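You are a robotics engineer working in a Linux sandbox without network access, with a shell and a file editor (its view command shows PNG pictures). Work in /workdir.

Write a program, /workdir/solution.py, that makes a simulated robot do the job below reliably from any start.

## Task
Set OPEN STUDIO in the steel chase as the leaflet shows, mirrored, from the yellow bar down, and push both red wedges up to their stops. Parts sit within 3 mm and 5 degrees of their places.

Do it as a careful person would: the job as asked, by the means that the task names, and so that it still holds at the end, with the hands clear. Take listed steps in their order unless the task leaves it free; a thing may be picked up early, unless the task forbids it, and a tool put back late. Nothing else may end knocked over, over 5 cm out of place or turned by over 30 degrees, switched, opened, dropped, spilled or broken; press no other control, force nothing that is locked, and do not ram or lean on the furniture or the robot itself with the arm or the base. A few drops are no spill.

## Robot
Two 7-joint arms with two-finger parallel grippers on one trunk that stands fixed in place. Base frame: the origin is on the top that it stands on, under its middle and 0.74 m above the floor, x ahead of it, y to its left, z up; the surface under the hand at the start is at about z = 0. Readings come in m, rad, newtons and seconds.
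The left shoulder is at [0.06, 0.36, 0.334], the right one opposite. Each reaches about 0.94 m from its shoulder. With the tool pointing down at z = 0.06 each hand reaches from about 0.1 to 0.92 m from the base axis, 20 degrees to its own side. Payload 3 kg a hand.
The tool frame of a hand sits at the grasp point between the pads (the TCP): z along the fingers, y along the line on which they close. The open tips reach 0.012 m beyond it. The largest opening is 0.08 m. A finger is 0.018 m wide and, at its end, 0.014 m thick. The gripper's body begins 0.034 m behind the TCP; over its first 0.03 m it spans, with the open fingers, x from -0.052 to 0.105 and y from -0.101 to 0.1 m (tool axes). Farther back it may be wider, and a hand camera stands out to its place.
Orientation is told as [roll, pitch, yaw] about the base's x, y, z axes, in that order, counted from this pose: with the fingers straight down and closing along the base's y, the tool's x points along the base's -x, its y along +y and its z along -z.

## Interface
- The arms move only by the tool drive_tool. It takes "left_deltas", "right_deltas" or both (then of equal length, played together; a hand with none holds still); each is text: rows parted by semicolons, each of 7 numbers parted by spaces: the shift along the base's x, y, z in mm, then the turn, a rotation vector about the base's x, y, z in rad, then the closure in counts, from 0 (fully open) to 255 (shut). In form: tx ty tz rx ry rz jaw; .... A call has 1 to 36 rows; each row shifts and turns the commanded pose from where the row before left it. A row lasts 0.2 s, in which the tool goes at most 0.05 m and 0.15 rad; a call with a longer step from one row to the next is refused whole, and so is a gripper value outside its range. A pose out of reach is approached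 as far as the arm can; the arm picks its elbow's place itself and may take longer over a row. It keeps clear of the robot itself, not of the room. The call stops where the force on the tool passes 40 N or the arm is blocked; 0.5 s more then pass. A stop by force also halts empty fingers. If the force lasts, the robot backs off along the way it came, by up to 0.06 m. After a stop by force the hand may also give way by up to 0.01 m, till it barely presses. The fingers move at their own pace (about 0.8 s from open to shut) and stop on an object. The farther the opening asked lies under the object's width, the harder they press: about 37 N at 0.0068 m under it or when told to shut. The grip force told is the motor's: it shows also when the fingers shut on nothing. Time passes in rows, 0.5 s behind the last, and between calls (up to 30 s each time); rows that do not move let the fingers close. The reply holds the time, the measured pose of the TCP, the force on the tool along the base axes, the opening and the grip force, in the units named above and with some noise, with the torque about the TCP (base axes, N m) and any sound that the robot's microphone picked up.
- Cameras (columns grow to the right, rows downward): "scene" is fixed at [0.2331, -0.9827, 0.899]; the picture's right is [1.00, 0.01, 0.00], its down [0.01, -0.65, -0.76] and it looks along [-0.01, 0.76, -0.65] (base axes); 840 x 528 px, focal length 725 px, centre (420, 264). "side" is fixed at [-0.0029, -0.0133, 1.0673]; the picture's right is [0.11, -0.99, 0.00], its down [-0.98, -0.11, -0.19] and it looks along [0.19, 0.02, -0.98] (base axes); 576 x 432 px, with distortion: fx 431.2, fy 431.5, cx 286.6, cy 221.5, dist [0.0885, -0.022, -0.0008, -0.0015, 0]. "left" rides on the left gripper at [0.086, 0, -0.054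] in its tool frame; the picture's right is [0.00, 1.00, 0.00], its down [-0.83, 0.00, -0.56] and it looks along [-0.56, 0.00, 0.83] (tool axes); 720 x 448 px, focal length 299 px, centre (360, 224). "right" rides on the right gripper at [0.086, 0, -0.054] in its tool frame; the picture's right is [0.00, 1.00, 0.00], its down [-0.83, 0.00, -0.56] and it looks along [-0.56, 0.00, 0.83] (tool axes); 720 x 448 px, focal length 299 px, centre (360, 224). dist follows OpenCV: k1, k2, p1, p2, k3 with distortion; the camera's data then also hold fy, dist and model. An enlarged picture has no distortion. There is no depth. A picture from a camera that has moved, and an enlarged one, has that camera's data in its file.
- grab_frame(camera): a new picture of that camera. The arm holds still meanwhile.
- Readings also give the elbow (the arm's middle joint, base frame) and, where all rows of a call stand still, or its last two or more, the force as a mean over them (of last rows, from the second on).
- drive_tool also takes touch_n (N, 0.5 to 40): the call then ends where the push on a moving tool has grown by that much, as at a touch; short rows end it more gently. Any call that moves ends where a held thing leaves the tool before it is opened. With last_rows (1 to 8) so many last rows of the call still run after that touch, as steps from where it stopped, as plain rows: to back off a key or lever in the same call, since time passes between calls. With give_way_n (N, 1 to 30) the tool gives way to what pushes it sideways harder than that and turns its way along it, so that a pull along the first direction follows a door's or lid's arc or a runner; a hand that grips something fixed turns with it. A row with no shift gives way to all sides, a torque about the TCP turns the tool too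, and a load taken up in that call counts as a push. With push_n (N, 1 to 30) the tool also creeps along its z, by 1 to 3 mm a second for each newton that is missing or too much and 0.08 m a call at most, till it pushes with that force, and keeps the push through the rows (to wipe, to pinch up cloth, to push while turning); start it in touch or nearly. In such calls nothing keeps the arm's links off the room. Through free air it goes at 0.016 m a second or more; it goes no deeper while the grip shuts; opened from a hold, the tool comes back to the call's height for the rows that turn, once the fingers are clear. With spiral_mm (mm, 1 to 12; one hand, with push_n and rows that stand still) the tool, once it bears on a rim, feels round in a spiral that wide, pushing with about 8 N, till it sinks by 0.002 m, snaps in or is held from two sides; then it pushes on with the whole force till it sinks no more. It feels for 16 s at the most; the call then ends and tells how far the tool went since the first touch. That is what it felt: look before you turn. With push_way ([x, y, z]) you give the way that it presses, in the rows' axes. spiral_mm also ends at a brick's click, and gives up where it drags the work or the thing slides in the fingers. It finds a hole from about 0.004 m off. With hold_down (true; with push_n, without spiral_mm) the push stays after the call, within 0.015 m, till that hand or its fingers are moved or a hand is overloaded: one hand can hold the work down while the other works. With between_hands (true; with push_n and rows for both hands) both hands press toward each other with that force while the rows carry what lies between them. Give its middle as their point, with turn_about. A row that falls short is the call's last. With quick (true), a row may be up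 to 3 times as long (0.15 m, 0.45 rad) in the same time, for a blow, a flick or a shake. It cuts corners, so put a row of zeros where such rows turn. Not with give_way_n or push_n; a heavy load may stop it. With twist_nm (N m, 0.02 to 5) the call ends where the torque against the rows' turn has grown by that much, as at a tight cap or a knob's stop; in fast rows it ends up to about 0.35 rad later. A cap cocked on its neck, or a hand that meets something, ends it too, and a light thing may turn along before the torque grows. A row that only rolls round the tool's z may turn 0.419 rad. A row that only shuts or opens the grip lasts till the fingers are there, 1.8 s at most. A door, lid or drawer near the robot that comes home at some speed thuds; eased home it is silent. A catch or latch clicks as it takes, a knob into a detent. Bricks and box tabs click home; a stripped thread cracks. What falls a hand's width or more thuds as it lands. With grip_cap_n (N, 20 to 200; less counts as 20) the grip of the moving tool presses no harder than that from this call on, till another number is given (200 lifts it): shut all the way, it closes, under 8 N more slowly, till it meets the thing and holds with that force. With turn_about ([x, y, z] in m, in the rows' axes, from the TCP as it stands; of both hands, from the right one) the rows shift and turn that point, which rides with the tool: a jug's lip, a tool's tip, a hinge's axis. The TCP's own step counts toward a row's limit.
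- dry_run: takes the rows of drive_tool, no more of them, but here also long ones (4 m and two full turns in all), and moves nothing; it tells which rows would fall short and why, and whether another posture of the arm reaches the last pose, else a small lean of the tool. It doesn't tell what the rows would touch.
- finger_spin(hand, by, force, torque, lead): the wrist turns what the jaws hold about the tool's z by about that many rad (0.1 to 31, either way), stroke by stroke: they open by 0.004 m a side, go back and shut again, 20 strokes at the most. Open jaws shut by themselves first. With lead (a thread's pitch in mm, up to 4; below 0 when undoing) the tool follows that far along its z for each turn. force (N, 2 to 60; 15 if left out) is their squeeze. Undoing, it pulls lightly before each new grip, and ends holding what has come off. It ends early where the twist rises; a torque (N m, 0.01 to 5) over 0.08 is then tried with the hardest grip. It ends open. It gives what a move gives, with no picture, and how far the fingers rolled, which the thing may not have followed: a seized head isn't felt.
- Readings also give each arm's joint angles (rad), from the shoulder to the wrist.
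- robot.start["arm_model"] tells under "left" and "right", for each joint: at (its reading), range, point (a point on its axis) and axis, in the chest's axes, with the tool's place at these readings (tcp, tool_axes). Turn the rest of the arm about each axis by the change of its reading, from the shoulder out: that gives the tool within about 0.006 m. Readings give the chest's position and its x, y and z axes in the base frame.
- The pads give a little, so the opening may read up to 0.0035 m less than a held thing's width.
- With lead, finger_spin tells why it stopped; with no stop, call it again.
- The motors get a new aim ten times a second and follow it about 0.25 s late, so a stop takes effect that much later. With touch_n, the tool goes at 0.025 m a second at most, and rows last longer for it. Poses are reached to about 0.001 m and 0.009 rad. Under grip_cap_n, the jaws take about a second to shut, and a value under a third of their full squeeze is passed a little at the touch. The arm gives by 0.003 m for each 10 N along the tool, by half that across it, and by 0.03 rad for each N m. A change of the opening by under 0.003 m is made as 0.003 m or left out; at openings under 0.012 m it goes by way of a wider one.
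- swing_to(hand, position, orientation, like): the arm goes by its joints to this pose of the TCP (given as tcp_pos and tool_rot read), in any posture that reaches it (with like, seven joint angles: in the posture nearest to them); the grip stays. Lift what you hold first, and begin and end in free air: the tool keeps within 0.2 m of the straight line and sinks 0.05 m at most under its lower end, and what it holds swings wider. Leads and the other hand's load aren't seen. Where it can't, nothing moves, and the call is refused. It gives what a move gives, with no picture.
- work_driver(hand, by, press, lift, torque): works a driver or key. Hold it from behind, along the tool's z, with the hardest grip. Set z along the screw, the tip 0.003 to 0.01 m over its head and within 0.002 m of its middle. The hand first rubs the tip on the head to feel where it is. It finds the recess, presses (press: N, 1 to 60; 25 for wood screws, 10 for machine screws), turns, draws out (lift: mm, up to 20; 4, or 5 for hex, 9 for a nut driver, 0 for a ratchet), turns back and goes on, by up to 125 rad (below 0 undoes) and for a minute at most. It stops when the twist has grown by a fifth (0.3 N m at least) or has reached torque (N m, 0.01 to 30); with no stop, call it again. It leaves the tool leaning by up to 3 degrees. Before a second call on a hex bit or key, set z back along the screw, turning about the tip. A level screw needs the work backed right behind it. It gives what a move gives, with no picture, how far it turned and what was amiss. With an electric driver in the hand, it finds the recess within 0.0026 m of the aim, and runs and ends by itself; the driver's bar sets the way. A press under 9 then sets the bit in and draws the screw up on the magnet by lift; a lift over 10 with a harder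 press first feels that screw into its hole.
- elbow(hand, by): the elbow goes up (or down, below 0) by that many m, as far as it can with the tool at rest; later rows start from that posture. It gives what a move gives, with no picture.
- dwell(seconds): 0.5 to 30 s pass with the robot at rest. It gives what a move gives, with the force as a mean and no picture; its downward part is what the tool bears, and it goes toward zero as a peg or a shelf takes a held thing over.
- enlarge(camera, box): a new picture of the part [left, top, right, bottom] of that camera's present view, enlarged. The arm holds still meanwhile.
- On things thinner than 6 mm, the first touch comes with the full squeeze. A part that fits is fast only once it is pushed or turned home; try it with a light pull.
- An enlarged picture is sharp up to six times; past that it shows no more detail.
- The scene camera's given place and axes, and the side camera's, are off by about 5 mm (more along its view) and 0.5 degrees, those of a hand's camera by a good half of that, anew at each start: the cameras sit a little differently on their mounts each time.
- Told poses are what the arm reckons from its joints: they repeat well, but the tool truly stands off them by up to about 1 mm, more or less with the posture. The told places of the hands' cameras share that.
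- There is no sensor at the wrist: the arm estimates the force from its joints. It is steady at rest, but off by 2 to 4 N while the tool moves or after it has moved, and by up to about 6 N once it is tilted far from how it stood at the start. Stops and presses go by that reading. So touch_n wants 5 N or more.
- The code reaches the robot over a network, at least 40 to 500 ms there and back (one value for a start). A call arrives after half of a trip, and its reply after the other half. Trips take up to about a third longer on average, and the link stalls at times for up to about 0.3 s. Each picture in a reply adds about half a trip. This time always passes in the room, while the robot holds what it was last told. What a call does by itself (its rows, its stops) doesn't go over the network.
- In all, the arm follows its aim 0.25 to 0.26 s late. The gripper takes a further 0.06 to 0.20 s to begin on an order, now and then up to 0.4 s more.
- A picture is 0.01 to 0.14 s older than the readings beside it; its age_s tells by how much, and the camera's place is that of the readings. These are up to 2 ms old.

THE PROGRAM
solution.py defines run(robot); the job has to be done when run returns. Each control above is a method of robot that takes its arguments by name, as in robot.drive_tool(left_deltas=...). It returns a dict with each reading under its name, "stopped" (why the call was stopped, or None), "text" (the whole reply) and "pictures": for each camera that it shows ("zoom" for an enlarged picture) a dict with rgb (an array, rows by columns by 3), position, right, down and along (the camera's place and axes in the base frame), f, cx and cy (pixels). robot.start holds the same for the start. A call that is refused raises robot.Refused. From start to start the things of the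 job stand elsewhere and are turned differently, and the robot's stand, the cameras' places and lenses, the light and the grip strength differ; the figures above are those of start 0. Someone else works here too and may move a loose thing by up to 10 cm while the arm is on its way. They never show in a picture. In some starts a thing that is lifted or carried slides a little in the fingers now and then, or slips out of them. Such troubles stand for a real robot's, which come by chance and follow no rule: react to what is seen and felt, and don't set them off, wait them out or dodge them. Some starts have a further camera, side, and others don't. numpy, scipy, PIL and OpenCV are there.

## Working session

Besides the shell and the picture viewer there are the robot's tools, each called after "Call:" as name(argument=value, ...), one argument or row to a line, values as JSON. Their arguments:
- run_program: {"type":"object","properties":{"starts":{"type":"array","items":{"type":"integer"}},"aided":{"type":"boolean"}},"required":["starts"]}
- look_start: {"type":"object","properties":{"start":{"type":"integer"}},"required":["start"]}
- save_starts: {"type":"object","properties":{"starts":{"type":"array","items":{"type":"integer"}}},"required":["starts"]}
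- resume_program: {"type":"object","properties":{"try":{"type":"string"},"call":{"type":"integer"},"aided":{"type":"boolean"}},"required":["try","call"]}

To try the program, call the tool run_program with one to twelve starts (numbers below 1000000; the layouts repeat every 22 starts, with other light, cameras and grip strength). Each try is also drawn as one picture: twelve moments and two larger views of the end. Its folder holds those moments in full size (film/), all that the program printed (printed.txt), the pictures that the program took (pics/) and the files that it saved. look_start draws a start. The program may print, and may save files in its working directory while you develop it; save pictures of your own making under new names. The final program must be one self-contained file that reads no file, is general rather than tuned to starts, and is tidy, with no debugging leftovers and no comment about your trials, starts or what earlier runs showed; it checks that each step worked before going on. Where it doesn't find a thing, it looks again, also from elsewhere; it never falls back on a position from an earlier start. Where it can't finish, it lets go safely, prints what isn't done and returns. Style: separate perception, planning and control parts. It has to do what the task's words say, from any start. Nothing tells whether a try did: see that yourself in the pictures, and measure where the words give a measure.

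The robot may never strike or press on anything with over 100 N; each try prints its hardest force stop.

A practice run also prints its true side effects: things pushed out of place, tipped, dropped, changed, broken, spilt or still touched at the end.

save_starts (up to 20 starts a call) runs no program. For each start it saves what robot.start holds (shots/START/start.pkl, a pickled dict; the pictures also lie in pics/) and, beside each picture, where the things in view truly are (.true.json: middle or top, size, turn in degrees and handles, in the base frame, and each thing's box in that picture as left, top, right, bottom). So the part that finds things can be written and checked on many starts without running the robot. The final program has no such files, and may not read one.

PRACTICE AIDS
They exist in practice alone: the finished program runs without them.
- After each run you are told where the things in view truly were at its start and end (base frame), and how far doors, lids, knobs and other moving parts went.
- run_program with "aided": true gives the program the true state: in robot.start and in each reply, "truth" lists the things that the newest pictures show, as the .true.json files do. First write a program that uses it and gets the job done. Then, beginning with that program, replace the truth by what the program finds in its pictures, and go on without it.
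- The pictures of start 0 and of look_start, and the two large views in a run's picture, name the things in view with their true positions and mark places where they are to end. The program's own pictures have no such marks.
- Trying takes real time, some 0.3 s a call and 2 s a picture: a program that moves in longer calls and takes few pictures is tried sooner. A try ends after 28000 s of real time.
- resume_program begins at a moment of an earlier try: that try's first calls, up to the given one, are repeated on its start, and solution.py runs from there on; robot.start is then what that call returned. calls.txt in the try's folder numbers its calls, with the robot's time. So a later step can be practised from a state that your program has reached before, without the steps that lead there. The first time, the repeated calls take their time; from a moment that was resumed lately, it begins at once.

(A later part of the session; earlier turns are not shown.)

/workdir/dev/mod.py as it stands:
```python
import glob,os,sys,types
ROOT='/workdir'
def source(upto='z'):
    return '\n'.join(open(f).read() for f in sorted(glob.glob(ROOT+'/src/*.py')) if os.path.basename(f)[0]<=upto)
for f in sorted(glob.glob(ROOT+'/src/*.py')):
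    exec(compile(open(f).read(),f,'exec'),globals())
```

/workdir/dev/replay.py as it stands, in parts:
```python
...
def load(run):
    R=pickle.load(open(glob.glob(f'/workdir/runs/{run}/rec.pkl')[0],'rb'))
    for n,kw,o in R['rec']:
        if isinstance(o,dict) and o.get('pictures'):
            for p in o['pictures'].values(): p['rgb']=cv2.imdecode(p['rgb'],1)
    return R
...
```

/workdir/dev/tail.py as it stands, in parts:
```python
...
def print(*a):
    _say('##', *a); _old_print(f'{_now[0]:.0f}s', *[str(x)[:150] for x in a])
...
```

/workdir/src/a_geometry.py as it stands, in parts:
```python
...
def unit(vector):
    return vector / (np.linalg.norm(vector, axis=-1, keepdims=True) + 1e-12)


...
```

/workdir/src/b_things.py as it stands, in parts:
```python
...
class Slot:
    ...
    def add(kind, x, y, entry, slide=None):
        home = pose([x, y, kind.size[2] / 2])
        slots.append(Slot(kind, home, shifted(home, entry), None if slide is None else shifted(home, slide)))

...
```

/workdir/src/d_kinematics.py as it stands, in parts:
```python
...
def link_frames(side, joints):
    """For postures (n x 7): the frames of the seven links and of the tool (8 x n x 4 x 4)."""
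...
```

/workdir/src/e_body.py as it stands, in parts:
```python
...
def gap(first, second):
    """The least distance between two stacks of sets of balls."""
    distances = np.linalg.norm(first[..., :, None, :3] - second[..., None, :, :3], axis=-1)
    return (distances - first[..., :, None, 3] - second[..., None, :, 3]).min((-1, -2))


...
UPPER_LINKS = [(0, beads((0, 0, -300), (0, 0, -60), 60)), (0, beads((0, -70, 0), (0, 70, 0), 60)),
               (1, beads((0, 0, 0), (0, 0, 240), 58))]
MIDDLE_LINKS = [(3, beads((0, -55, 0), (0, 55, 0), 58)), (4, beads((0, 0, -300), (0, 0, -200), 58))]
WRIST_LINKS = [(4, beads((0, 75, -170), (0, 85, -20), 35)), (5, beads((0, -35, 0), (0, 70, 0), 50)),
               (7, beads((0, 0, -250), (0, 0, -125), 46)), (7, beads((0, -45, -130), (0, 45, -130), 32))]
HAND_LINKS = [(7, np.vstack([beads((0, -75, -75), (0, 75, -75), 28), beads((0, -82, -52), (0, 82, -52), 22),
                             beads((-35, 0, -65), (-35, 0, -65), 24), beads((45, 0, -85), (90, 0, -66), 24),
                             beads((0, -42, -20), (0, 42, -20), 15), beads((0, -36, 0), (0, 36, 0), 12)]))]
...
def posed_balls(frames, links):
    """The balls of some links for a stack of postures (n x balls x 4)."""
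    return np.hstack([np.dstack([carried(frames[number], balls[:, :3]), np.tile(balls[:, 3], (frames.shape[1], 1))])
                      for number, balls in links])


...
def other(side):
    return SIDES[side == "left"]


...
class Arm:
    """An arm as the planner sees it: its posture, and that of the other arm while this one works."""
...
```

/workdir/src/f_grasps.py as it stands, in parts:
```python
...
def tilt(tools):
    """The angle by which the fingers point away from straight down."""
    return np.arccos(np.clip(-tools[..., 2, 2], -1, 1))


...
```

```bash
cd /workdir && cat > dev/swings.py <<'EOF'
import sys,pickle,glob; sys.path.insert(0,'/workdir/dev')
from mod import *
np.set_printoptions(precision=2,suppress=True,linewidth=200)
rows=[]
for f in sorted(sum([glob.glob(f'/workdir/runs/{a}*/rec.pkl') for a in sys.argv[1:]],[])):
    R=pickle.load(open(f,'rb')); st=R['start']; seen=set()
    for i,(n,kw,o) in enumerate(R['rec']):
        if n=='swing_to':
            side=kw['hand']; q0=np.array(st[side+'_joint angles']); q1=np.array(kw['like']); qo=np.array(st[other(side)+'_joint angles'])
            key=(tuple(q0.round(2)),tuple(q1.round(2)))
            if key not in seen:
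                seen.add(key)
                path=np.linspace(q0,q1,40); arm=Arm(side,q0,qo); fr=link_frames(side,path); P=fr[-1][:,:3,3]
                u=unit(P[-1]-P[0]); t=np.clip((P-P[0])@u,0,np.linalg.norm(P[-1]-P[0])); dev=np.linalg.norm(P-P[0]-t[:,None]*u,axis=1).max()
                upper,middle,wrist,hand=(posed_balls(fr,l) for l in (UPPER_LINKS,MIDDLE_LINKS,WRIST_LINKS,HAND_LINKS))
                links=np.hstack([middle,wrist])
                feats=[P[:,2].min()-P[[0,-1],2].min(),P[:,2].min(),dev,gap(wrist,upper).min(),gap(hand,upper).min(),gap(links,arm.others).min(),gap(hand,arm.others).min(),gap(hand,middle).min(),(hand[...,2]-hand[...,3]).min(),(links[...,2]-links[...,3]).min()]
                ok=isinstance(o,dict)
                rows.append((ok,f.split('/')[-2][4:],i,np.array(feats)*1000,np.degrees(tilt(fr[-1]).max()),abs(q1-q0).max(),q0,q1,abs(np.array(o[side+'_joint angles'])-q1).max() if ok else 0))
        if isinstance(o,dict) and 'left_joint angles' in o: st=o
print('sink minz dev wrist-upper hand-upper links-oth hand-oth hand-mid handz linksz | tilt dq')
for r in rows:
    if not r[0]: print(r[1],r[2],r[3].round(0),round(r[4]),round(r[5],1),r[6],r[7])
A=np.array([[*r[3],r[4],r[5],r[8]] for r in rows if r[0]]); print(len(A)); 
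for p in (0,1,3,10,50,90,97,99,100): print(p,np.percentile(A,p,axis=0).round(1))
EOF
python3 dev/swings.py 015
```

```text
sink minz dev wrist-upper hand-upper links-oth hand-oth hand-mid handz linksz | tilt dq
start13 404 [  0.  92.  78. 223. 377.  53.  90. 229.  80. 171.] 1 1.0 [ 0.26  0.07  0.11  2.17 -0.01  0.91 -0.36] [ 1.22  0.82 -0.01  1.48  0.01  0.85 -0.28]
start2 392 [  0. 101.  42.  67. 103. 180. 136. 240.  88. 178.] 22 1.6 [ 0.34 -0.1  -0.16  2.81  0.88  0.18  1.12] [ 1.2   0.04 -0.15  2.81  2.52 -0.25  1.64]
start2 480 [  0.  85. 171. 105.  93. 180. 125. 236.  73. 162.] 17 3.1 [-0.69  0.02 -0.08  2.86  0.52  0.35  0.82] [ 0.2   0.08  0.06  2.76 -2.56 -0.3  -1.87]
start2 482 [  0. 101.  75. 106.  93. 180. 125. 236.  89. 178.] 21 2.0 [ 0.08 -0.23 -0.21  2.95 -0.61  0.17 -0.82] [ 0.2   0.08  0.06  2.76 -2.56 -0.3  -1.87]
start2 627 [ -9.  91. 175.  85. 140.  54.  97. 228.  67. 163.] 23 1.9 [-0.44  0.22  0.32  2.78 -2.06 -0.38 -0.79] [ 1.03  0.48  0.25  2.04 -0.2   0.64 -1.72]
start2 628 [ -0. 100.  48.  84. 140. 194. 151. 228.  75. 169.] 23 1.3 [-0.44  0.22  0.32  2.78 -2.06 -0.38 -0.79] [ 0.22  0.16  0.44  2.54 -0.77  0.17 -1.53]
start2 629 [  0. 100.  89.  78. 140. 194. 151. 228.  75. 169.] 25 1.9 [-0.44  0.22  0.32  2.78 -2.06 -0.38 -0.79] [ 0.51 -0.2   0.31  2.66 -0.14  0.35 -1.96]
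start2 631 [-17. 183. 106.  95. 115. 276. 220. 215. 154. 244.] 35 2.7 [-1.6   0.24  1.72  2.56 -2.84 -0.57  0.26] [ 0.68 -0.38  0.19  2.66 -0.1   0.55 -1.96]
start2 632 [  0.  94. 121.  78. 115. 262. 218. 215.  82. 173.] 33 2.7 [-1.6   0.24  1.72  2.56 -2.84 -0.57  0.26] [-0.29  0.1   0.47  2.74 -0.14  0.32  0.3 ]
start2 633 [  0. 200.  39.  39. 115. 265. 220. 215. 174. 264.] 39 1.4 [-1.6   0.24  1.72  2.56 -2.84 -0.57  0.26] [-1.59  0.49  1.77  2.77 -1.41  0.2   0.1 ]
start2 634 [-19. 181.  29.  93.  99. 264. 200. 214. 161. 253.] 29 1.0 [-1.6   0.24  1.72  2.56 -2.84 -0.57  0.26] [-0.55 -0.35  0.74  2.59 -2.15 -0.56  1.21]
start2 635 [-11. 165. 111.  67. 115. 269. 217. 215. 138. 231.] 29 3.1 [-1.6   0.24  1.72  2.56 -2.84 -0.57  0.26] [-0.17 -0.29  0.44  2.83  0.23  0.6   0.06]
start2 636 [  0. 106.  84.  94. 115. 276. 220. 215.  94. 185.] 34 2.7 [-1.6   0.24  1.72  2.56 -2.84 -0.57  0.26] [ 0.23  0.14  0.46  2.62 -0.15  0.4   0.3 ]
start2 637 [  0. 200.  20.  64. 115. 277. 220. 215. 174. 266.] 39 1.5 [-1.6   0.24  1.72  2.56 -2.84 -0.57  0.26] [-1.24  0.41  1.69  2.68 -1.39  0.15  0.1 ]
start2 638 [ -5. 195.  26. 102. 111. 277. 216. 214. 172. 265.] 30 0.9 [-1.6   0.24  1.72  2.56 -2.84 -0.57  0.26] [-0.7  -0.32  1.12  2.45 -2.08 -0.57  1.16]
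start2 639 [ -2. 181.  85.  94. 115. 276. 220. 215. 154. 244.] 31 2.9 [-1.6   0.24  1.72  2.56 -2.84 -0.57  0.26] [ 0.41 -0.12  0.33  2.64  0.07  0.62  0.15]
start2 640 [  0. 106.  86.  89. 115. 277. 220. 215.  94. 185.] 34 2.6 [-1.6   0.24  1.72  2.56 -2.84 -0.57  0.26] [ 0.06  0.15  0.63  2.64 -0.24  0.4  -1.19]
start2 641 [  0. 200.  19.  62. 115. 277. 220. 215. 174. 265.] 39 1.4 [-1.6   0.24  1.72  2.56 -2.84 -0.57  0.26] [-1.26  0.44  1.71  2.69 -1.41  0.17 -0.67]
start2 642 [ -6. 194.  27. 102. 115. 277. 220. 215. 170. 264.] 31 0.9 [-1.6   0.24  1.72  2.56 -2.84 -0.57  0.26] [-0.68 -0.33  1.1   2.47 -2.05 -0.57  0.35]
start2 643 [ -2. 182.  86.  89. 115. 277. 220. 215. 157. 245.] 32 3.0 [-1.6   0.24  1.72  2.56 -2.84 -0.57  0.26] [ 0.23 -0.14  0.53  2.65  0.11  0.62 -1.43]
start2 644 [  0.  94. 118.  76. 115. 246. 218. 215.  82. 173.] 32 2.8 [-1.6   0.24  1.72  2.56 -2.84 -0.57  0.26] [ 0.11  0.04  0.06  2.82 -0.02  0.29 -0.86]
start2 645 [  0. 189.  42.  32. 115. 256. 220. 215. 162. 255.] 38 1.5 [-1.6   0.24  1.72  2.56 -2.84 -0.57  0.26] [-1.61  0.47  1.78  2.8  -1.35  0.2  -0.47]
start2 646 [-19. 181.  26.  98. 106. 267. 204. 215. 160. 254.] 26 1.1 [-1.6   0.24  1.72  2.56 -2.84 -0.57  0.26] [-0.51 -0.31  0.73  2.55 -2.3  -0.56  0.83]
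start2 647 [-21. 155. 105.  68. 115. 260. 216. 215. 128. 222.] 27 2.8 [-1.6   0.24  1.72  2.56 -2.84 -0.57  0.26] [ 0.19 -0.32  0.    2.89 -0.01  0.58 -0.86]
start2 648 [  0. 106.  97.  86. 115. 268. 219. 215.  94. 185.] 34 2.7 [-1.6   0.24  1.72  2.56 -2.84 -0.57  0.26] [ 0.29  0.13  0.62  2.66 -0.18  0.39  1.07]
start2 649 [  0. 200.  24.  65. 115. 277. 220. 215. 174. 267.] 39 1.5 [-1.6   0.24  1.72  2.56 -2.84 -0.57  0.26] [-1.13  0.42  1.68  2.68 -1.36  0.15  0.44]
start2 650 [  0. 200.  37.  65. 115. 277. 220. 215. 174. 268.] 45 1.5 [-1.6   0.24  1.72  2.56 -2.84 -0.57  0.26] [-1.25  0.76  1.9   2.7  -1.3   0.51  0.35]
start2 651 [ -1. 182. 106.  94. 115. 254. 220. 215. 166. 252.] 32 2.9 [-1.6   0.24  1.72  2.56 -2.84 -0.57  0.26] [ 0.37 -0.1   0.54  2.61  0.1   0.62  0.83]
start2 652 [  0. 106.  89.  64. 115. 249. 215. 215.  94. 185.] 31 2.9 [-1.6   0.24  1.72  2.56 -2.84 -0.57  0.26] [ 0.34 -0.03  0.42  2.85  0.04  0.32 -0.33]
start2 653 [  0. 194.  31.  44. 115. 269. 220. 215. 169. 260.] 39 1.5 [-1.6   0.24  1.72  2.56 -2.84 -0.57  0.26] [-1.28  0.49  1.75  2.75 -1.37  0.26 -0.18]
start2 654 [-15. 169.  97.  72. 115. 273. 219. 215. 140. 232.] 29 3.0 [-1.6   0.24  1.72  2.56 -2.84 -0.57  0.26] [ 0.33 -0.29  0.42  2.8   0.2   0.62 -0.47]
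start2 655 [  0. 106.  78.  94. 115. 274. 217. 215.  94. 185.] 34 2.8 [-1.6   0.24  1.72  2.56 -2.84 -0.57  0.26] [ 0.43  0.12  0.26  2.65 -0.06  0.38  1.79]
start2 656 [  0. 200.  23.  63. 115. 276. 220. 215. 174. 267.] 39 1.5 [-1.6   0.24  1.72  2.56 -2.84 -0.57  0.26] [-1.22  0.42  1.67  2.68 -1.38  0.17  0.87]
start2 657 [ -5. 195.  25. 100. 105. 276. 214. 213. 173. 265.] 29 1.8 [-1.6   0.24  1.72  2.56 -2.84 -0.57  0.26] [-0.69 -0.29  1.13  2.43 -2.16 -0.55  2.03]
start2 658 [ -3. 180.  84.  90. 115. 274. 218. 215. 163. 244.] 31 2.9 [-1.6   0.24  1.72  2.56 -2.84 -0.57  0.26] [ 0.38 -0.14  0.35  2.66  0.09  0.61  1.69]
start2 659 [  0. 106.  87.  85. 115. 277. 220. 215.  94. 185.] 34 3.0 [-1.6   0.24  1.72  2.56 -2.84 -0.57  0.26] [-0.01  0.13  0.68  2.66 -0.23  0.38 -2.78]
start2 660 [  0. 200.  22.  59. 115. 277. 220. 215. 174. 264.] 41 1.7 [-1.6   0.24  1.72  2.56 -2.84 -0.57  0.26] [-1.25  0.55  1.69  2.69 -1.48  0.26 -1.43]
start2 661 [ -6. 193.  27. 102. 115. 277. 220. 215. 169. 264.] 31 1.0 [-1.6   0.24  1.72  2.56 -2.84 -0.57  0.26] [-0.64 -0.3   1.06  2.47 -2.08 -0.56 -0.42]
start2 662 [ -2. 182.  87.  85. 115. 277. 220. 215. 164. 249.] 32 3.3 [-1.6   0.24  1.72  2.56 -2.84 -0.57  0.26] [ 0.09 -0.17  0.66  2.67  0.18  0.61 -3.07]
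start2 663 [  0. 106.  94.  84. 115. 261. 220. 215.  94. 185.] 33 2.7 [-1.6   0.24  1.72  2.56 -2.84 -0.57  0.26] [ 0.39  0.1   0.55  2.69 -0.16  0.37 -2.06]
start2 664 [  0. 200.  30.  63. 115. 277. 220. 215. 174. 264.] 40 1.4 [-1.6   0.24  1.72  2.56 -2.84 -0.57  0.26] [-1.09  0.5   1.66  2.68 -1.42  0.23 -1.1 ]
start2 665 [  0. 200.  40.  65. 115. 277. 220. 215. 174. 267.] 45 1.6 [-1.6   0.24  1.72  2.56 -2.84 -0.57  0.26] [-1.24  0.76  1.9   2.7  -1.28  0.51 -1.24]
start2 666 [ -1. 182. 105.  91. 115. 253. 220. 215. 163. 249.] 32 2.9 [-1.6   0.24  1.72  2.56 -2.84 -0.57  0.26] [ 0.37 -0.12  0.56  2.63  0.1   0.61 -2.3 ]
start2 667 [  0.  94. 119.  71. 115. 256. 220. 215.  82. 173.] 33 3.1 [-1.6   0.24  1.72  2.56 -2.84 -0.57  0.26] [-0.37  0.08  0.55  2.78 -0.15  0.29 -2.83]
start2 668 [-13. 187.  21. 102. 115. 277. 220. 215. 160. 254.] 29 0.9 [-1.6   0.24  1.72  2.56 -2.84 -0.57  0.26] [-0.99 -0.07  1.17  2.57 -2.02 -0.35 -0.62]
start2 669 [-20. 180.  29. 102. 115. 271. 214. 215. 157. 253.] 29 1.1 [-1.6   0.24  1.72  2.56 -2.84 -0.57  0.26] [-0.49 -0.33  0.69  2.58 -2.19 -0.55 -0.33]
start2 670 [-14. 162. 111.  64. 115. 265. 220. 215. 142. 229.] 28 3.3 [-1.6   0.24  1.72  2.56 -2.84 -0.57  0.26] [-0.12 -0.32  0.39  2.86  0.21  0.58 -3.07]
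start2 671 [  0. 106.  88.  67. 115. 240. 215. 215.  94. 185.] 30 2.8 [-1.6   0.24  1.72  2.56 -2.84 -0.57  0.26] [ 0.89 -0.05  0.07  2.89  0.    0.31 -0.62]
start2 672 [-20. 164. 105.  80. 115. 271. 218. 215. 136. 227.] 28 2.9 [-1.6   0.24  1.72  2.56 -2.84 -0.57  0.26] [ 0.83 -0.26  0.04  2.8   0.01  0.61 -0.71]
start2 673 [  0. 106. 119.  57. 115. 264. 220. 215.  94. 185.] 38 1.7 [-1.6   0.24  1.72  2.56 -2.84 -0.57  0.26] [-0.72  0.59  1.46  2.72 -1.11  0.67 -0.91]
start2 674 [  0. 200.   7.  51. 115. 275. 220. 215. 174. 264.] 39 1.2 [-1.6   0.24  1.72  2.56 -2.84 -0.57  0.26] [-1.39  0.42  1.82  2.72 -1.67  0.05 -0.62]
start2 675 [  0. 200.  20.  37. 115. 277. 220. 215. 174. 266.] 46 1.4 [-1.6   0.24  1.72  2.56 -2.84 -0.57  0.26] [-1.46  0.78  1.96  2.8  -1.42  0.39 -0.91]
start2 676 [  0. 183. 127.  76. 115. 277. 220. 215. 171. 262.] 42 1.9 [-1.6   0.24  1.72  2.56 -2.84 -0.57  0.26] [-0.98  0.75  1.78  2.66 -0.97  0.95 -1.05]
start2 677 [  0.  94. 116.  51. 115. 251. 220. 215.  82. 173.] 38 3.5 [-1.6   0.24  1.72  2.56 -2.84 -0.57  0.26] [-1.52  0.66  1.41  2.73 -1.22  0.7  -3.22]
start2 678 [  0. 200.  26.  68. 115. 277. 220. 215. 174. 265.] 37 1.6 [-1.6   0.24  1.72  2.56 -2.84 -0.57  0.26] [-2.02  0.3   2.03  2.7  -2.01 -0.11 -1.39]
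start2 679 [  0. 200.  55. -18. 115. 253. 220. 215. 174. 262.] 48 2.4 [-1.6   0.24  1.72  2.56 -2.84 -0.57  0.26] [-2.02  1.08  2.03  3.   -1.47  0.58 -2.11]
start2 680 [  0. 176. 136.  41. 115. 277. 220. 215. 164. 255.] 43 3.5 [-1.6   0.24  1.72  2.56 -2.84 -0.57  0.26] [-1.84  0.94  1.84  2.81 -1.1   1.05 -3.26]
start2 681 [  0. 106. 109.  37. 115. 249. 220. 215.  94. 185.] 37 2.9 [-1.6   0.24  1.72  2.56 -2.84 -0.57  0.26] [-1.04  0.57  1.52  2.79 -1.13  0.64 -2.69]
start2 683 [  0. 106.  30.  38. 211. 249. 250. 240.  94. 185.] 36 1.7 [-1.79  0.2   2.12  2.64 -2.06 -0.18 -0.99] [-1.04  0.57  1.52  2.79 -1.13  0.64 -2.69]
start2 684 [  0. 106.  53.  76. 229. 293. 311. 240.  94. 185.] 36 1.9 [-1.79  0.2   2.12  2.64 -2.06 -0.18 -0.99] [ 0.15  0.18  0.51  2.58 -0.23  0.42 -0.71]
start2 685 [  0. 208.  23.  75. 227. 301. 325. 240. 181. 276.] 37 0.9 [-1.79  0.2   2.12  2.64 -2.06 -0.18 -0.99] [-1.27  0.33  1.81  2.66 -1.15  0.29 -0.86]
start2 686 [  0. 222.  34.  73. 200. 308. 326. 240. 197. 278.] 40 0.9 [-1.79  0.2   2.12  2.64 -2.06 -0.18 -0.99] [-1.43  0.64  2.09  2.71 -1.15  0.6  -0.86]
start2 688 [  0. 106.  87.  94. 249. 315. 311. 232.  94. 185.] 41 2.5 [-2.35  0.2   2.75  2.57 -2.35 -0.3  -0.58] [ 0.15  0.18  0.51  2.58 -0.23  0.42 -0.71]
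start2 689 [  0. 106. 101. 103. 249. 284. 320. 232.  94. 185.] 42 2.7 [-2.35  0.2   2.75  2.57 -2.35 -0.3  -0.58] [ 0.32  0.24  0.47  2.49 -0.25  0.46 -0.57]
start2 690 [  0. 253.  34.  99. 249. 334. 318. 232. 224. 305.] 44 1.1 [-2.35  0.2   2.75  2.57 -2.35 -0.3  -0.58] [-1.21  0.32  1.84  2.57 -1.32  0.18 -0.57]
start2 691 [  0. 253.  41.  91. 238. 318. 297. 232. 229. 309.] 47 1.0 [-2.35  0.2   2.75  2.57 -2.35 -0.3  -0.58] [-1.33  0.48  2.05  2.63 -1.31  0.35 -0.57]
start2 693 [  0. 106. 115. 110. 243. 284. 311. 229.  94. 185.] 45 2.7 [-2.37  0.24  2.83  2.52 -2.57 -0.34 -0.3 ] [ 0.32  0.24  0.47  2.49 -0.25  0.46 -0.57]
start2 694 [  0. 106. 118. 111. 243. 265. 273. 229.  94. 185.] 45 2.7 [-2.37  0.24  2.83  2.52 -2.57 -0.34 -0.3 ] [ 0.36  0.25  0.48  2.48 -0.26  0.46  0.01]
start2 695 [  0. 271.  30. 107. 243. 311. 291. 229. 238. 314.] 46 1.2 [-2.37  0.24  2.83  2.52 -2.57 -0.34 -0.3 ] [-1.18  0.26  1.86  2.54 -1.35  0.08 -0.18]
start2 696 [  0. 272.  36. 100. 243. 299. 275. 229. 247. 328.] 49 1.2 [-2.37  0.24  2.83  2.52 -2.57 -0.34 -0.3 ] [-1.28  0.39  2.02  2.58 -1.36  0.22 -0.18]
start2 698 [  0. 106. 123. 114. 236. 265. 273. 228.  94. 185.] 47 2.7 [-2.33  0.27  2.83  2.5  -2.71 -0.36 -0.12] [ 0.36  0.25  0.48  2.48 -0.26  0.46  0.01]
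start2 699 [  0. 106. 126. 118. 236. 291. 309. 228.  94. 185.] 47 2.7 [-2.33  0.27  2.83  2.5  -2.71 -0.36 -0.12] [ 0.32  0.27  0.43  2.44 -0.25  0.48 -0.09]
start2 700 [  0. 280.  43. 111. 236. 320. 300. 228. 245. 319.] 49 1.2 [-2.33  0.27  2.83  2.5  -2.71 -0.36 -0.12] [-1.1   0.35  1.77  2.5  -1.51  0.15 -0.09]
start2 701 [  0. 283.  36.  99. 236. 303. 280. 228. 258. 331.] 50 1.2 [-2.33  0.27  2.83  2.5  -2.71 -0.36 -0.12] [-1.28  0.4   2.    2.57 -1.47  0.2  -0.09]
start2 703 [  0. 106. 129. 119. 235. 291. 307. 227.  94. 185.] 48 2.7 [-2.35  0.29  2.87  2.49 -2.73 -0.38 -0.09] [ 0.32  0.27  0.43  2.44 -0.25  0.48 -0.09]
start2 704 [ -1. 182.  87. 115. 235. 271. 277. 227. 165. 260.] 45 3.0 [-2.35  0.29  2.87  2.49 -2.73 -0.38 -0.09] [ 0.61  0.02  0.21  2.47 -0.01  0.65 -0.23]
start2 706 [ -5. 198.  71. 115. 232. 272. 271. 227. 174. 270.] 44 3.1 [-2.3   0.29  2.84  2.48 -2.79 -0.38 -0.02] [ 0.8  -0.03  0.02  2.47 -0.    0.7  -0.23]
start2 707 [  0. 106. 108.  83. 226. 289. 255. 227.  94. 185.] 42 2.7 [-2.3   0.29  2.84  2.48 -2.79 -0.38 -0.02] [ 0.33  0.07  0.37  2.72 -0.07  0.37 -0.28]
start2 708 [  0. 236.  65.  80. 232. 311. 296. 227. 205. 289.] 49 1.4 [-2.3   0.29  2.84  2.48 -2.79 -0.38 -0.02] [-1.1   0.43  1.77  2.62 -1.43  0.23 -0.23]
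start2 709 [  0. 274.  92.  80. 229. 314. 289. 227. 244. 328.] 57 1.4 [-2.3   0.29  2.84  2.48 -2.79 -0.38 -0.02] [-1.16  0.68  1.9   2.64 -1.38  0.49 -0.33]
start2 711 [  0. 106. 110.  83. 226. 289. 255. 227.  94. 185.] 42 2.7 [-2.31  0.3   2.86  2.48 -2.8  -0.39 -0.01] [ 0.33  0.07  0.37  2.72 -0.07  0.37 -0.28]
start2 712 [-12. 171.  97.  88. 231. 303. 293. 227. 147. 242.] 41 2.9 [-2.31  0.3   2.86  2.48 -2.8  -0.39 -0.01] [ 0.32 -0.19  0.42  2.7   0.13  0.62 -0.42]
start2 714 [-24. 179.  93.  90. 231. 305. 305. 227. 152. 245.] 40 2.9 [-2.32  0.3   2.86  2.48 -2.8  -0.39 -0.01] [ 0.38 -0.23  0.35  2.69  0.13  0.68 -0.42]
start2 715 [  0. 106. 118. 103. 229. 287. 275. 227.  94. 185.] 46 2.6 [-2.32  0.3   2.86  2.48 -2.8  -0.39 -0.01] [ 0.24  0.18  0.53  2.58 -0.22  0.42  0.44]
start2 716 [  0. 266.  47.  98. 231. 304. 284. 227. 236. 313.] 49 1.3 [-2.32  0.3   2.86  2.48 -2.8  -0.39 -0.01] [-1.11  0.35  1.8   2.56 -1.47  0.12  0.15]
start2 717 [  0. 286.  72.  91. 232. 299. 276. 227. 256. 332.] 55 1.3 [-2.32  0.3   2.86  2.48 -2.8  -0.39 -0.01] [-1.11  0.58  1.87  2.59 -1.49  0.35  0.1 ]
start2 719 [  0. 106. 119. 103. 229. 287. 274. 227.  94. 185.] 46 2.6 [-2.32  0.3   2.86  2.48 -2.8  -0.39 -0.  ] [ 0.24  0.18  0.53  2.58 -0.22  0.42  0.44]
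start2 720 [ -2. 181.  91. 106. 232. 277. 276. 227. 163. 257.] 44 2.9 [-2.32  0.3   2.86  2.48 -2.8  -0.39 -0.  ] [ 0.37 -0.06  0.45  2.57  0.05  0.63  0.25]
start2 722 [ -8. 194.  83. 109. 228. 275. 272. 227. 172. 267.] 43 3.0 [-2.28  0.31  2.84  2.47 -2.84 -0.39  0.04] [ 0.21 -0.13  0.62  2.56  0.12  0.69  0.2 ]
start2 723 [  0. 106. 131. 113. 228. 248. 247. 227.  94. 185.] 48 2.5 [-2.28  0.31  2.84  2.47 -2.84 -0.39  0.04] [ 0.24  0.26  0.68  2.5  -0.38  0.47 -0.33]
start2 724 [  0. 285.  25. 115. 228. 279. 251. 227. 247. 319.] 45 1.4 [-2.28  0.31  2.84  2.47 -2.84 -0.39  0.04] [-1.25  0.17  1.98  2.51 -1.46 -0.07 -0.23]
start2 725 [  0. 294.  31. 109. 228. 279. 249. 227. 256. 328.] 49 1.4 [-2.28  0.31  2.84  2.47 -2.84 -0.39  0.04] [-1.16  0.3   1.92  2.53 -1.46  0.05 -0.28]
start2 727 [  0. 106. 132. 113. 229. 248. 246. 226.  94. 185.] 48 2.5 [-2.28  0.31  2.84  2.47 -2.85 -0.4   0.05] [ 0.24  0.26  0.68  2.5  -0.38  0.47 -0.33]
start2 728 [  0. 183. 137. 129. 229. 245. 241. 226. 171. 262.] 52 2.4 [-2.28  0.31  2.84  2.47 -2.85 -0.4   0.05] [-0.53  0.26  1.46  2.46 -0.41  0.7  -0.33]
start2 730 [  0. 203. 135. 131. 229. 247. 240. 226. 191. 282.] 52 2.5 [-2.28  0.31  2.84  2.47 -2.85 -0.4   0.05] [-0.68  0.23  1.61  2.44 -0.35  0.75 -0.38]
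< truncated lines 97-121 >
....5 [-2.28  0.31  2.84  2.47 -2.85 -0.4   0.05] [-0.99  0.71  1.81  2.59 -1.37  0.48  0.49]
start2 772 [-10. 173.  87.  91. 223. 260. 254. 226. 157. 245.] 41 3.0 [-2.28  0.31  2.84  2.47 -2.85 -0.4   0.05] [ 0.46 -0.17  0.45  2.69  0.14  0.61  1.31]
start2 774 [-20. 183.  84.  96. 225. 268. 256. 226. 163. 251.] 41 3.0 [-2.28  0.31  2.84  2.47 -2.85 -0.4   0.05] [ 0.37 -0.22  0.53  2.66  0.19  0.68  1.26]
start2 775 [  0. 106. 130. 117. 229. 293. 258. 226.  94. 185.] 49 3.2 [-2.28  0.31  2.84  2.47 -2.85 -0.4   0.05] [ 0.03  0.29  0.69  2.47 -0.41  0.47 -3.12]
start2 776 [  0. 292.  40. 111. 229. 291. 249. 226. 271. 326.] 51 1.6 [-2.28  0.31  2.84  2.47 -2.85 -0.4   0.05] [-1.16  0.37  1.84  2.5  -1.65  0.11 -1.53]
start2 777 [  0. 297.  49.  97. 229. 279. 233. 226. 273. 331.] 54 1.6 [-2.28  0.31  2.84  2.47 -2.85 -0.4   0.05] [-1.18  0.5   1.91  2.56 -1.67  0.25 -1.53]
start2 780 [  0. 183. 133. 126. 229. 300. 268. 226. 171. 262.] 51 3.1 [-2.28  0.31  2.84  2.47 -2.85 -0.4   0.05] [-0.78  0.28  1.56  2.49 -0.45  0.69 -3.07]
start2 782 [ -3. 200.  89. 118. 229. 272. 251. 226. 182. 277.] 45 3.5 [-2.28  0.31  2.84  2.47 -2.85 -0.4   0.05] [-0.03 -0.08  0.85  2.51  0.1   0.68 -3.46]
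start2 783 [  0. 106. 114.  63. 197. 249. 220. 226.  94. 185.] 40 2.9 [-2.28  0.31  2.84  2.47 -2.85 -0.4   0.05] [ 0.64 -0.04  0.41  2.87  0.05  0.32 -0.57]
start2 784 [  0. 217.  77.  70. 224. 260. 238. 226. 188. 276.] 50 1.5 [-2.28  0.31  2.84  2.47 -2.85 -0.4   0.05] [-0.92  0.47  1.72  2.66 -1.39  0.27 -0.42]
start2 787 [-18. 165.  89.  79. 226. 270. 268. 226. 140. 233.] 39 3.0 [-2.28  0.31  2.84  2.47 -2.85 -0.4   0.05] [ 0.7  -0.24  0.24  2.77  0.09  0.61 -0.71]
start2 789 [-29. 174.  93.  84. 228. 272. 274. 226. 148. 240.] 40 3.0 [-2.28  0.31  2.84  2.47 -2.85 -0.4   0.05] [ 0.62 -0.27  0.31  2.73  0.12  0.68 -0.76]
start2 790 [  0. 106. 120. 101. 216. 263. 236. 226.  93. 185.] 44 3.3 [-2.28  0.31  2.84  2.47 -2.85 -0.4   0.05] [ 0.98  0.14 -0.17  2.61  0.08  0.39  1.79]
start2 791 [  0. 236.  65.  96. 223. 266. 231. 226. 217. 294.] 49 1.5 [-2.28  0.31  2.84  2.47 -2.85 -0.4   0.05] [-0.9   0.36  1.62  2.56 -1.34  0.15  0.83]
start2 794 [ -4. 180.  84. 101. 221. 276. 262. 226. 165. 251.] 42 3.1 [-2.28  0.31  2.84  2.47 -2.85 -0.4   0.05] [ 0.78 -0.08  0.02  2.6   0.01  0.62  1.84]
start2 796 [-11. 191.  74. 103. 222. 280. 268. 226. 177. 259.] 42 3.1 [-2.28  0.31  2.84  2.47 -2.85 -0.4   0.05] [ 0.78 -0.12  0.02  2.59  0.01  0.67  1.84]
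start2 797 [  0. 106. 112.  67. 207. 258. 234. 226.  94. 185.] 40 3.2 [-2.28  0.31  2.84  2.47 -2.85 -0.4   0.05] [ 0.94 -0.03 -0.05  2.85  0.01  0.32  0.87]
start2 798 [  0. 208.  79.  68. 225. 280. 266. 226. 187. 272.] 50 1.5 [-2.28  0.31  2.84  2.47 -2.85 -0.4   0.05] [-0.96  0.48  1.7   2.67 -1.39  0.29  0.3 ]
start2 801 [-17. 166.  88.  77. 217. 286. 285. 226. 140. 233.] 39 3.1 [-2.28  0.31  2.84  2.47 -2.85 -0.4   0.05] [ 0.86 -0.24 -0.03  2.78 -0.    0.61  0.83]
start2 803 [-29. 174.  89.  82. 219. 293. 296. 226. 146. 236.] 39 3.2 [-2.28  0.31  2.84  2.47 -2.85 -0.4   0.05] [ 0.88 -0.27 -0.07  2.75 -0.02  0.67  0.83]
start2 804 [  0. 106. 134. 111. 229. 245. 217. 226.  94. 185.] 50 3.4 [-2.28  0.31  2.84  2.47 -2.85 -0.4   0.05] [-0.11  0.35  0.98  2.52 -0.63  0.5  -3.31]
start2 805 [  0. 298.  28. 114. 229. 269. 219. 226. 273. 333.] 50 1.7 [-2.28  0.31  2.84  2.47 -2.85 -0.4   0.05] [-1.2   0.34  1.93  2.5  -1.74  0.07 -1.63]
start2 806 [  0. 298.  30. 109. 229. 265. 214. 226. 273. 332.] 51 1.7 [-2.28  0.31  2.84  2.47 -2.85 -0.4   0.05] [-1.2   0.38  1.94  2.52 -1.75  0.11 -1.63]
start2 809 [  0. 183. 145. 126. 229. 256. 237. 226. 171. 262.] 54 3.4 [-2.28  0.31  2.84  2.47 -2.85 -0.4   0.05] [-0.65  0.39  1.55  2.48 -0.59  0.74 -3.36]
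start2 811 [  0. 203. 152. 130. 229. 257. 235. 226. 191. 282.] 55 3.4 [-2.28  0.31  2.84  2.47 -2.85 -0.4   0.05] [-0.73  0.42  1.64  2.46 -0.6   0.8  -3.36]
start2 813 [  0. 298.  22. 112. 229. 263. 211. 226. 273. 335.] 49 1.6 [-2.28  0.31  2.84  2.47 -2.85 -0.4   0.05] [-1.28  0.33  2.02  2.52 -1.76  0.06 -1.58]
start2 814 [  0. 106. 114.  64. 194. 256. 212. 226.  94. 185.] 39 3.1 [-2.28  0.31  2.84  2.47 -2.85 -0.4   0.05] [ 0.79 -0.04  0.02  2.87  0.02  0.31  1.31]
start2 817 [-21. 162.  96.  73. 211. 282. 267. 226. 139. 229.] 39 3.0 [-2.28  0.31  2.84  2.47 -2.85 -0.4   0.05] [ 0.72 -0.26  0.04  2.8   0.03  0.6   1.26]
start2 819 [-34. 169.  95.  77. 215. 288. 282. 226. 143. 233.] 39 3.0 [-2.28  0.31  2.84  2.47 -2.85 -0.4   0.05] [ 0.74 -0.3   0.02  2.78  0.02  0.67  1.26]
start2 820 [  0. 106. 113.  62. 190. 253. 208. 226.  94. 185.] 39 3.1 [-2.28  0.31  2.84  2.47 -2.85 -0.4   0.05] [ 0.78 -0.05  0.06  2.88 -0.01  0.31 -1.77]
start2 821 [  0. 207.  73.  63. 220. 276. 252. 226. 179. 270.] 48 1.5 [-2.28  0.31  2.84  2.47 -2.85 -0.4   0.05] [-1.02  0.44  1.74  2.69 -1.36  0.25 -1.05]
start2 824 [-21. 162.  93.  73. 209. 280. 265. 226. 143. 228.] 38 3.1 [-2.28  0.31  2.84  2.47 -2.85 -0.4   0.05] [ 0.81 -0.27 -0.02  2.81 -0.02  0.6  -1.82]
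start2 826 [-34. 169.  93.  77. 215. 287. 273. 226. 149. 233.] 39 3.1 [-2.28  0.31  2.84  2.47 -2.85 -0.4   0.05] [ 0.83 -0.31 -0.06  2.78 -0.04  0.67 -1.82]
start2 827 [  0. 106. 115.  61. 208. 247. 215. 226.  94. 185.] 39 2.9 [-2.28  0.31  2.84  2.47 -2.85 -0.4   0.05] [ 0.58 -0.05  0.35  2.88  0.04  0.31 -2.25]
start2 828 [  0. 214.  69.  67. 229. 256. 222. 226. 187. 277.] 48 1.5 [-2.28  0.31  2.84  2.47 -2.85 -0.4   0.05] [-1.01  0.41  1.77  2.68 -1.33  0.21 -1.29]
start2 831 [-22. 162.  94.  75. 229. 270. 248. 226. 148. 230.] 39 3.0 [-2.28  0.31  2.84  2.47 -2.85 -0.4   0.05] [ 0.56 -0.27  0.31  2.8   0.13  0.6  -2.4 ]
start2 833 [-33. 170.  93.  79. 229. 277. 255. 226. 156. 235.] 39 3.0 [-2.28  0.31  2.84  2.47 -2.85 -0.4   0.05] [ 0.6  -0.3   0.24  2.76  0.11  0.67 -2.4 ]
start2 834 [  0. 106.  97.  75. 229. 278. 290. 226.  94. 185.] 53 2.8 [-2.28  0.31  2.84  2.47 -2.85 -0.4   0.05] [-0.88  0.6   1.4   2.66 -1.09  0.67 -2.73]
start2 835 [  0. 298.  28.  94. 229. 342. 301. 226. 273. 342.] 54 1.4 [-2.28  0.31  2.84  2.47 -2.85 -0.4   0.05] [-1.58  0.51  2.14  2.62 -1.98  0.2  -1.34]
start2 836 [  0. 298.  24.  76. 229. 326. 283. 226. 273. 337.] 54 1.3 [-2.28  0.31  2.84  2.47 -2.85 -0.4   0.05] [-1.61  0.56  2.22  2.7  -2.    0.26 -1.29]
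start2 839 [  0. 183. 131.  87. 220. 337. 312. 226. 171. 262.] 60 2.8 [-2.28  0.31  2.84  2.47 -2.85 -0.4   0.05] [-1.15  0.79  1.77  2.66 -1.    0.97 -2.78]
start2 841 [  0. 298.  29.  60. 229. 311. 272. 226. 273. 332.] 55 1.3 [-2.28  0.31  2.84  2.47 -2.85 -0.4   0.05] [-1.59  0.62  2.23  2.75 -1.99  0.33 -1.29]
start2 842 [  0. 106.  97.  35. 205. 247. 240. 226.  94. 185.] 50 3.0 [-2.28  0.31  2.84  2.47 -2.85 -0.4   0.05] [-0.77  0.58  1.53  2.8  -1.13  0.64 -2.93]
start2 843 [  0. 295.  18.  92. 229. 300. 250. 226. 273. 334.] 50 1.5 [-2.28  0.31  2.84  2.47 -2.85 -0.4   0.05] [-1.55  0.43  2.21  2.63 -1.99  0.11 -1.43]
start2 844 [  0. 298.  19.  90. 229. 301. 251. 226. 273. 336.] 50 1.5 [-2.28  0.31  2.84  2.47 -2.85 -0.4   0.05] [-1.54  0.45  2.19  2.64 -1.95  0.12 -1.48]
start2 847 [  0. 183. 131.  72. 194. 304. 263. 226. 171. 262.] 61 3.1 [-2.28  0.31  2.84  2.47 -2.85 -0.4   0.05] [-1.01  0.86  1.8   2.72 -1.05  1.02 -3.07]
start2 849 [  0. 298.  18.  91. 229. 302. 251. 226. 273. 337.] 50 1.5 [-2.28  0.31  2.84  2.47 -2.85 -0.4   0.05] [-1.56  0.43  2.22  2.63 -1.94  0.1  -1.48]
start2 850 [  0. 106. 134. 122. 229. 296. 298. 226.  94. 185.] 49 2.5 [-2.28  0.31  2.84  2.47 -2.85 -0.4   0.05] [ 0.21  0.28  0.54  2.44 -0.31  0.49 -0.04]
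start2 851 [  0. 291.  55. 114. 229. 313. 290. 226. 254. 325.] 53 1.2 [-2.28  0.31  2.84  2.47 -2.85 -0.4   0.05] [-1.05  0.45  1.76  2.49 -1.64  0.2   0.01]
start2 852 [  0. 296.  76.  99. 229. 298. 273. 226. 260. 330.] 58 1.2 [-2.28  0.31  2.84  2.47 -2.85 -0.4   0.05] [-1.05  0.65  1.83  2.55 -1.69  0.4   0.01]
start2 855 [ -1. 182.  93. 117. 229. 271. 277. 226. 165. 260.] 45 2.9 [-2.28  0.31  2.84  2.47 -2.85 -0.4   0.05] [ 0.61  0.02  0.21  2.47 -0.01  0.65 -0.23]
start2 857 [ -5. 198.  76. 117. 229. 272. 271. 226. 174. 269.] 45 3.1 [-2.28  0.31  2.84  2.47 -2.85 -0.4   0.05] [ 0.8  -0.03  0.02  2.47 -0.    0.7  -0.23]
start2 858 [  0. 106. 117. 104. 226. 319. 290. 226.  94. 185.] 46 2.6 [-2.28  0.31  2.84  2.47 -2.85 -0.4   0.05] [ 0.18  0.18  0.47  2.57 -0.2   0.42  0.3 ]
start2 859 [  0. 264.  45.  97. 228. 322. 299. 226. 234. 311.] 48 1.4 [-2.28  0.31  2.84  2.47 -2.85 -0.4   0.05] [-1.2   0.31  1.84  2.57 -1.45  0.08  0.1 ]
start2 860 [  0. 286.  53.  88. 229. 313. 291. 226. 255. 332.] 52 1.4 [-2.28  0.31  2.84  2.47 -2.85 -0.4   0.05] [-1.28  0.48  1.98  2.62 -1.42  0.25  0.06]
start2 863 [ -4. 180. 101. 103. 228. 308. 302. 226. 160. 255.] 43 3.0 [-2.28  0.31  2.84  2.47 -2.85 -0.4   0.05] [ 0.1  -0.1   0.63  2.61  0.11  0.63  0.1 ]
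start2 865 [-13. 190.  92. 102. 228. 309. 305. 226. 165. 260.] 42 3.0 [-2.28  0.31  2.84  2.47 -2.85 -0.4   0.05] [ 0.26 -0.16  0.47  2.61  0.12  0.69  0.1 ]
start2 866 [  0. 106. 120. 103. 225. 284. 272. 226.  94. 185.] 46 2.6 [-2.28  0.31  2.84  2.47 -2.85 -0.4   0.05] [ 0.24  0.18  0.53  2.58 -0.22  0.42  0.44]
start2 867 [  0. 266.  42.  98. 227. 300. 279. 226. 236. 312.] 48 1.4 [-2.28  0.31  2.84  2.47 -2.85 -0.4   0.05] [-1.13  0.3   1.82  2.56 -1.45  0.07  0.15]
start2 868 [  0. 286.  66.  93. 229. 297. 274. 226. 256. 331.] 54 1.4 [-2.28  0.31  2.84  2.47 -2.85 -0.4   0.05] [-1.12  0.54  1.87  2.58 -1.47  0.3   0.1 ]
start2 871 [ -2. 181.  92. 106. 228. 277. 276. 226. 163. 257.] 44 2.9 [-2.28  0.31  2.84  2.47 -2.85 -0.4   0.05] [ 0.37 -0.06  0.45  2.57  0.05  0.63  0.25]
start2 873 [ -8. 195.  84. 109. 229. 275. 272. 226. 172. 267.] 43 3.0 [-2.28  0.31  2.84  2.47 -2.85 -0.4   0.05] [ 0.21 -0.13  0.62  2.56  0.12  0.69  0.2 ]
start2 874 [  0. 106. 114.  84. 223. 289. 255. 226.  94. 185.] 42 2.8 [-2.28  0.31  2.84  2.47 -2.85 -0.4   0.05] [ 0.33  0.07  0.37  2.72 -0.07  0.37 -0.28]
start2 875 [  0. 238.  60.  81. 228. 311. 289. 226. 207. 291.] 48 1.4 [-2.28  0.31  2.84  2.47 -2.85 -0.4   0.05] [-1.12  0.38  1.78  2.62 -1.4   0.17 -0.23]
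start2 876 [  0. 275.  88.  82. 229. 311. 285. 226. 244. 328.] 56 1.5 [-2.28  0.31  2.84  2.47 -2.85 -0.4   0.05] [-1.16  0.64  1.9   2.64 -1.36  0.43 -0.33]
start2 879 [-12. 172. 100.  89. 228. 303. 293. 226. 147. 242.] 41 3.0 [-2.28  0.31  2.84  2.47 -2.85 -0.4   0.05] [ 0.32 -0.19  0.42  2.7   0.13  0.62 -0.42]
start2 881 [-24. 179.  96.  90. 228. 306. 301. 226. 152. 245.] 41 3.0 [-2.28  0.31  2.84  2.47 -2.85 -0.4   0.05] [ 0.38 -0.23  0.35  2.69  0.13  0.68 -0.42]
start2 883 [  0. 285.  25. 116. 229. 279. 251. 226. 247. 319.] 45 1.4 [-2.28  0.31  2.84  2.47 -2.85 -0.4   0.05] [-1.28  0.17  2.    2.51 -1.45 -0.07 -0.23]
start2 884 [  0. 294.  30. 110. 229. 278. 249. 226. 256. 328.] 48 1.4 [-2.28  0.31  2.84  2.47 -2.85 -0.4   0.05] [-1.18  0.28  1.94  2.53 -1.45  0.04 -0.28]
start2 891 [  0. 298.  49. 106. 229. 278. 248. 226. 262. 333.] 53 1.3 [-2.28  0.31  2.84  2.47 -2.85 -0.4   0.05] [-1.07  0.45  1.86  2.53 -1.52  0.2  -0.28]
start2 892 [  0. 106. 115. 101. 229. 317. 289. 226.  94. 185.] 46 2.6 [-2.28  0.31  2.84  2.47 -2.85 -0.4   0.05] [ 0.03  0.18  0.62  2.59 -0.28  0.42 -1.19]
start2 893 [  0. 267.  39.  96. 229. 323. 292. 226. 233. 308.] 46 1.4 [-2.28  0.31  2.84  2.47 -2.85 -0.4   0.05] [-1.31  0.27  1.93  2.58 -1.45  0.03 -0.67]
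start2 894 [  0. 287.  49.  86. 229. 314. 291. 226. 253. 328.] 52 1.4 [-2.28  0.31  2.84  2.47 -2.85 -0.4   0.05] [-1.31  0.46  2.01  2.63 -1.44  0.22 -0.71]
start2 897 [ -4. 179.  99. 101. 229. 306. 288. 226. 161. 254.] 43 2.9 [-2.28  0.31  2.84  2.47 -2.85 -0.4   0.05] [ 0.21 -0.11  0.52  2.62  0.08  0.62 -1.43]
start2 899 [-14. 189.  93. 103. 229. 303. 288. 226. 169. 259.] 42 3.0 [-2.28  0.31  2.84  2.47 -2.85 -0.4   0.05] [ 0.13 -0.18  0.62  2.61  0.15  0.68 -1.48]
start2 934 [  0. 106. 117. 100. 219. 300. 270. 226.  94. 185.] 45 2.7 [-2.28  0.31  2.84  2.47 -2.85 -0.4   0.05] [ 0.34  0.15  0.31  2.6  -0.1   0.4   1.79]
start2 935 [  0. 255.  49.  93. 222. 296. 261. 226. 230. 306.] 47 1.5 [-2.28  0.31  2.84  2.47 -2.85 -0.4   0.05] [-1.16  0.3   1.8   2.58 -1.39  0.08  0.83]
start2 936 [  0. 282.  62.  87. 227. 289. 248. 226. 257. 332.] 53 1.5 [-2.28  0.31  2.84  2.47 -2.85 -0.4   0.05] [-1.24  0.51  1.95  2.62 -1.37  0.28  0.78]
start2 939 [ -5. 178.  98.  98. 222. 300. 286. 226. 165. 251.] 42 2.9 [-2.28  0.31  2.84  2.47 -2.85 -0.4   0.05] [ 0.41 -0.11  0.3   2.63  0.07  0.61  1.69]
start2 941 [-15. 188.  92.  98. 222. 302. 292. 226. 172. 255.] 42 2.9 [-2.28  0.31  2.84  2.47 -2.85 -0.4   0.05] [ 0.46 -0.16  0.25  2.63  0.07  0.67  1.69]
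start2 942 [  0. 106. 113.  98. 229. 305. 267. 226.  94. 185.] 45 2.8 [-2.28  0.31  2.84  2.47 -2.85 -0.4   0.05] [-0.02  0.17  0.66  2.61 -0.28  0.4  -2.78]
start2 943 [  0. 265.  39.  94. 229. 301. 261. 226. 240. 311.] 46 1.5 [-2.28  0.31  2.84  2.47 -2.85 -0.4   0.05] [-1.35  0.26  1.97  2.59 -1.42  0.02 -1.48]
start2 944 [  0. 286.  49.  84. 229. 294. 252. 226. 261. 331.] 51 1.6 [-2.28  0.31  2.84  2.47 -2.85 -0.4   0.05] [-1.34  0.46  2.02  2.64 -1.41  0.22 -1.53]
start2 947 [ -6. 178. 101. 100. 229. 291. 262. 226. 160. 252.] 42 3.1 [-2.28  0.31  2.84  2.47 -2.85 -0.4   0.05] [ 0.05 -0.14  0.68  2.64  0.15  0.61 -3.07]
start2 949 [-16. 187.  94.  99. 229. 292. 264. 226. 168. 256.] 42 3.1 [-2.28  0.31  2.84  2.47 -2.85 -0.4   0.05] [ 0.18 -0.19  0.55  2.64  0.16  0.67 -3.07]
start2 950 [  0. 106. 115.  76. 223. 242. 221. 226.  94. 185.] 42 2.8 [-2.28  0.31  2.84  2.47 -2.85 -0.4   0.05] [ 0.4   0.04  0.57  2.77 -0.08  0.34 -1.58]
start2 951 [  0. 236.  74.  80. 229. 257. 228. 226. 205. 289.] 51 1.4 [-2.28  0.31  2.84  2.47 -2.85 -0.4   0.05] [-0.94  0.49  1.73  2.62 -1.46  0.26 -0.91]
start2 952 [  0. 274.  97.  92. 229. 275. 245. 226. 244. 327.] 57 1.5 [-2.28  0.31  2.84  2.47 -2.85 -0.4   0.05] [-1.01  0.65  1.82  2.59 -1.32  0.43 -1.1 ]
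start2 955 [-10. 173.  88.  92. 227. 261. 247. 226. 156. 245.] 41 3.0 [-2.28  0.31  2.84  2.47 -2.85 -0.4   0.05] [ 0.39 -0.18  0.55  2.69  0.15  0.61 -1.82]
start2 957 [-19. 184.  83.  95. 229. 267. 255. 226. 165. 251.] 41 3.0 [-2.28  0.31  2.84  2.47 -2.85 -0.4   0.05] [ 0.48 -0.21  0.43  2.66  0.13  0.67 -1.82]
382
0 [-32.2  48.6   0.  -10.8  61.1  29.1  49.7 138.8  24.7  75.3   0.    0.    0. ]
1 [-17.1  73.7   0.   61.9 101.6  31.4  58.7 151.9  30.6  93.6   0.1   0.    0. ]
3 [ -4.4  76.4   0.2  77.7 125.7  40.9  86.  171.6  32.5  96.2   0.2   0.2   0. ]
10 [ -0.1  84.4   3.4  85.9 131.3  75.2 108.2 185.2  69.1 133.3   0.5   0.5   0. ]
50 [  0.   96.   15.  185.4 265.2 239.6 205.8 225.7  83.8 173.5  17.2   1.1   0. ]
90 [  0.  241.   86.6 212.2 344.  390.4 339.4 246.3 228.3 319.2  43.2   1.9   0.1]
97 [  0.  292.8 140.6 237.  411.8 455.4 406.3 247.6 272.9 353.4  52.1   2.4   0.2]
99 [  0.  330.8 169.6 249.3 454.8 467.4 430.1 249.4 318.7 409.8  52.2   3.3   0.3]
100 [  0.  330.8 175.4 252.3 500.5 479.9 430.9 252.2 318.7 409.8  62.    4.4   0.6]
```

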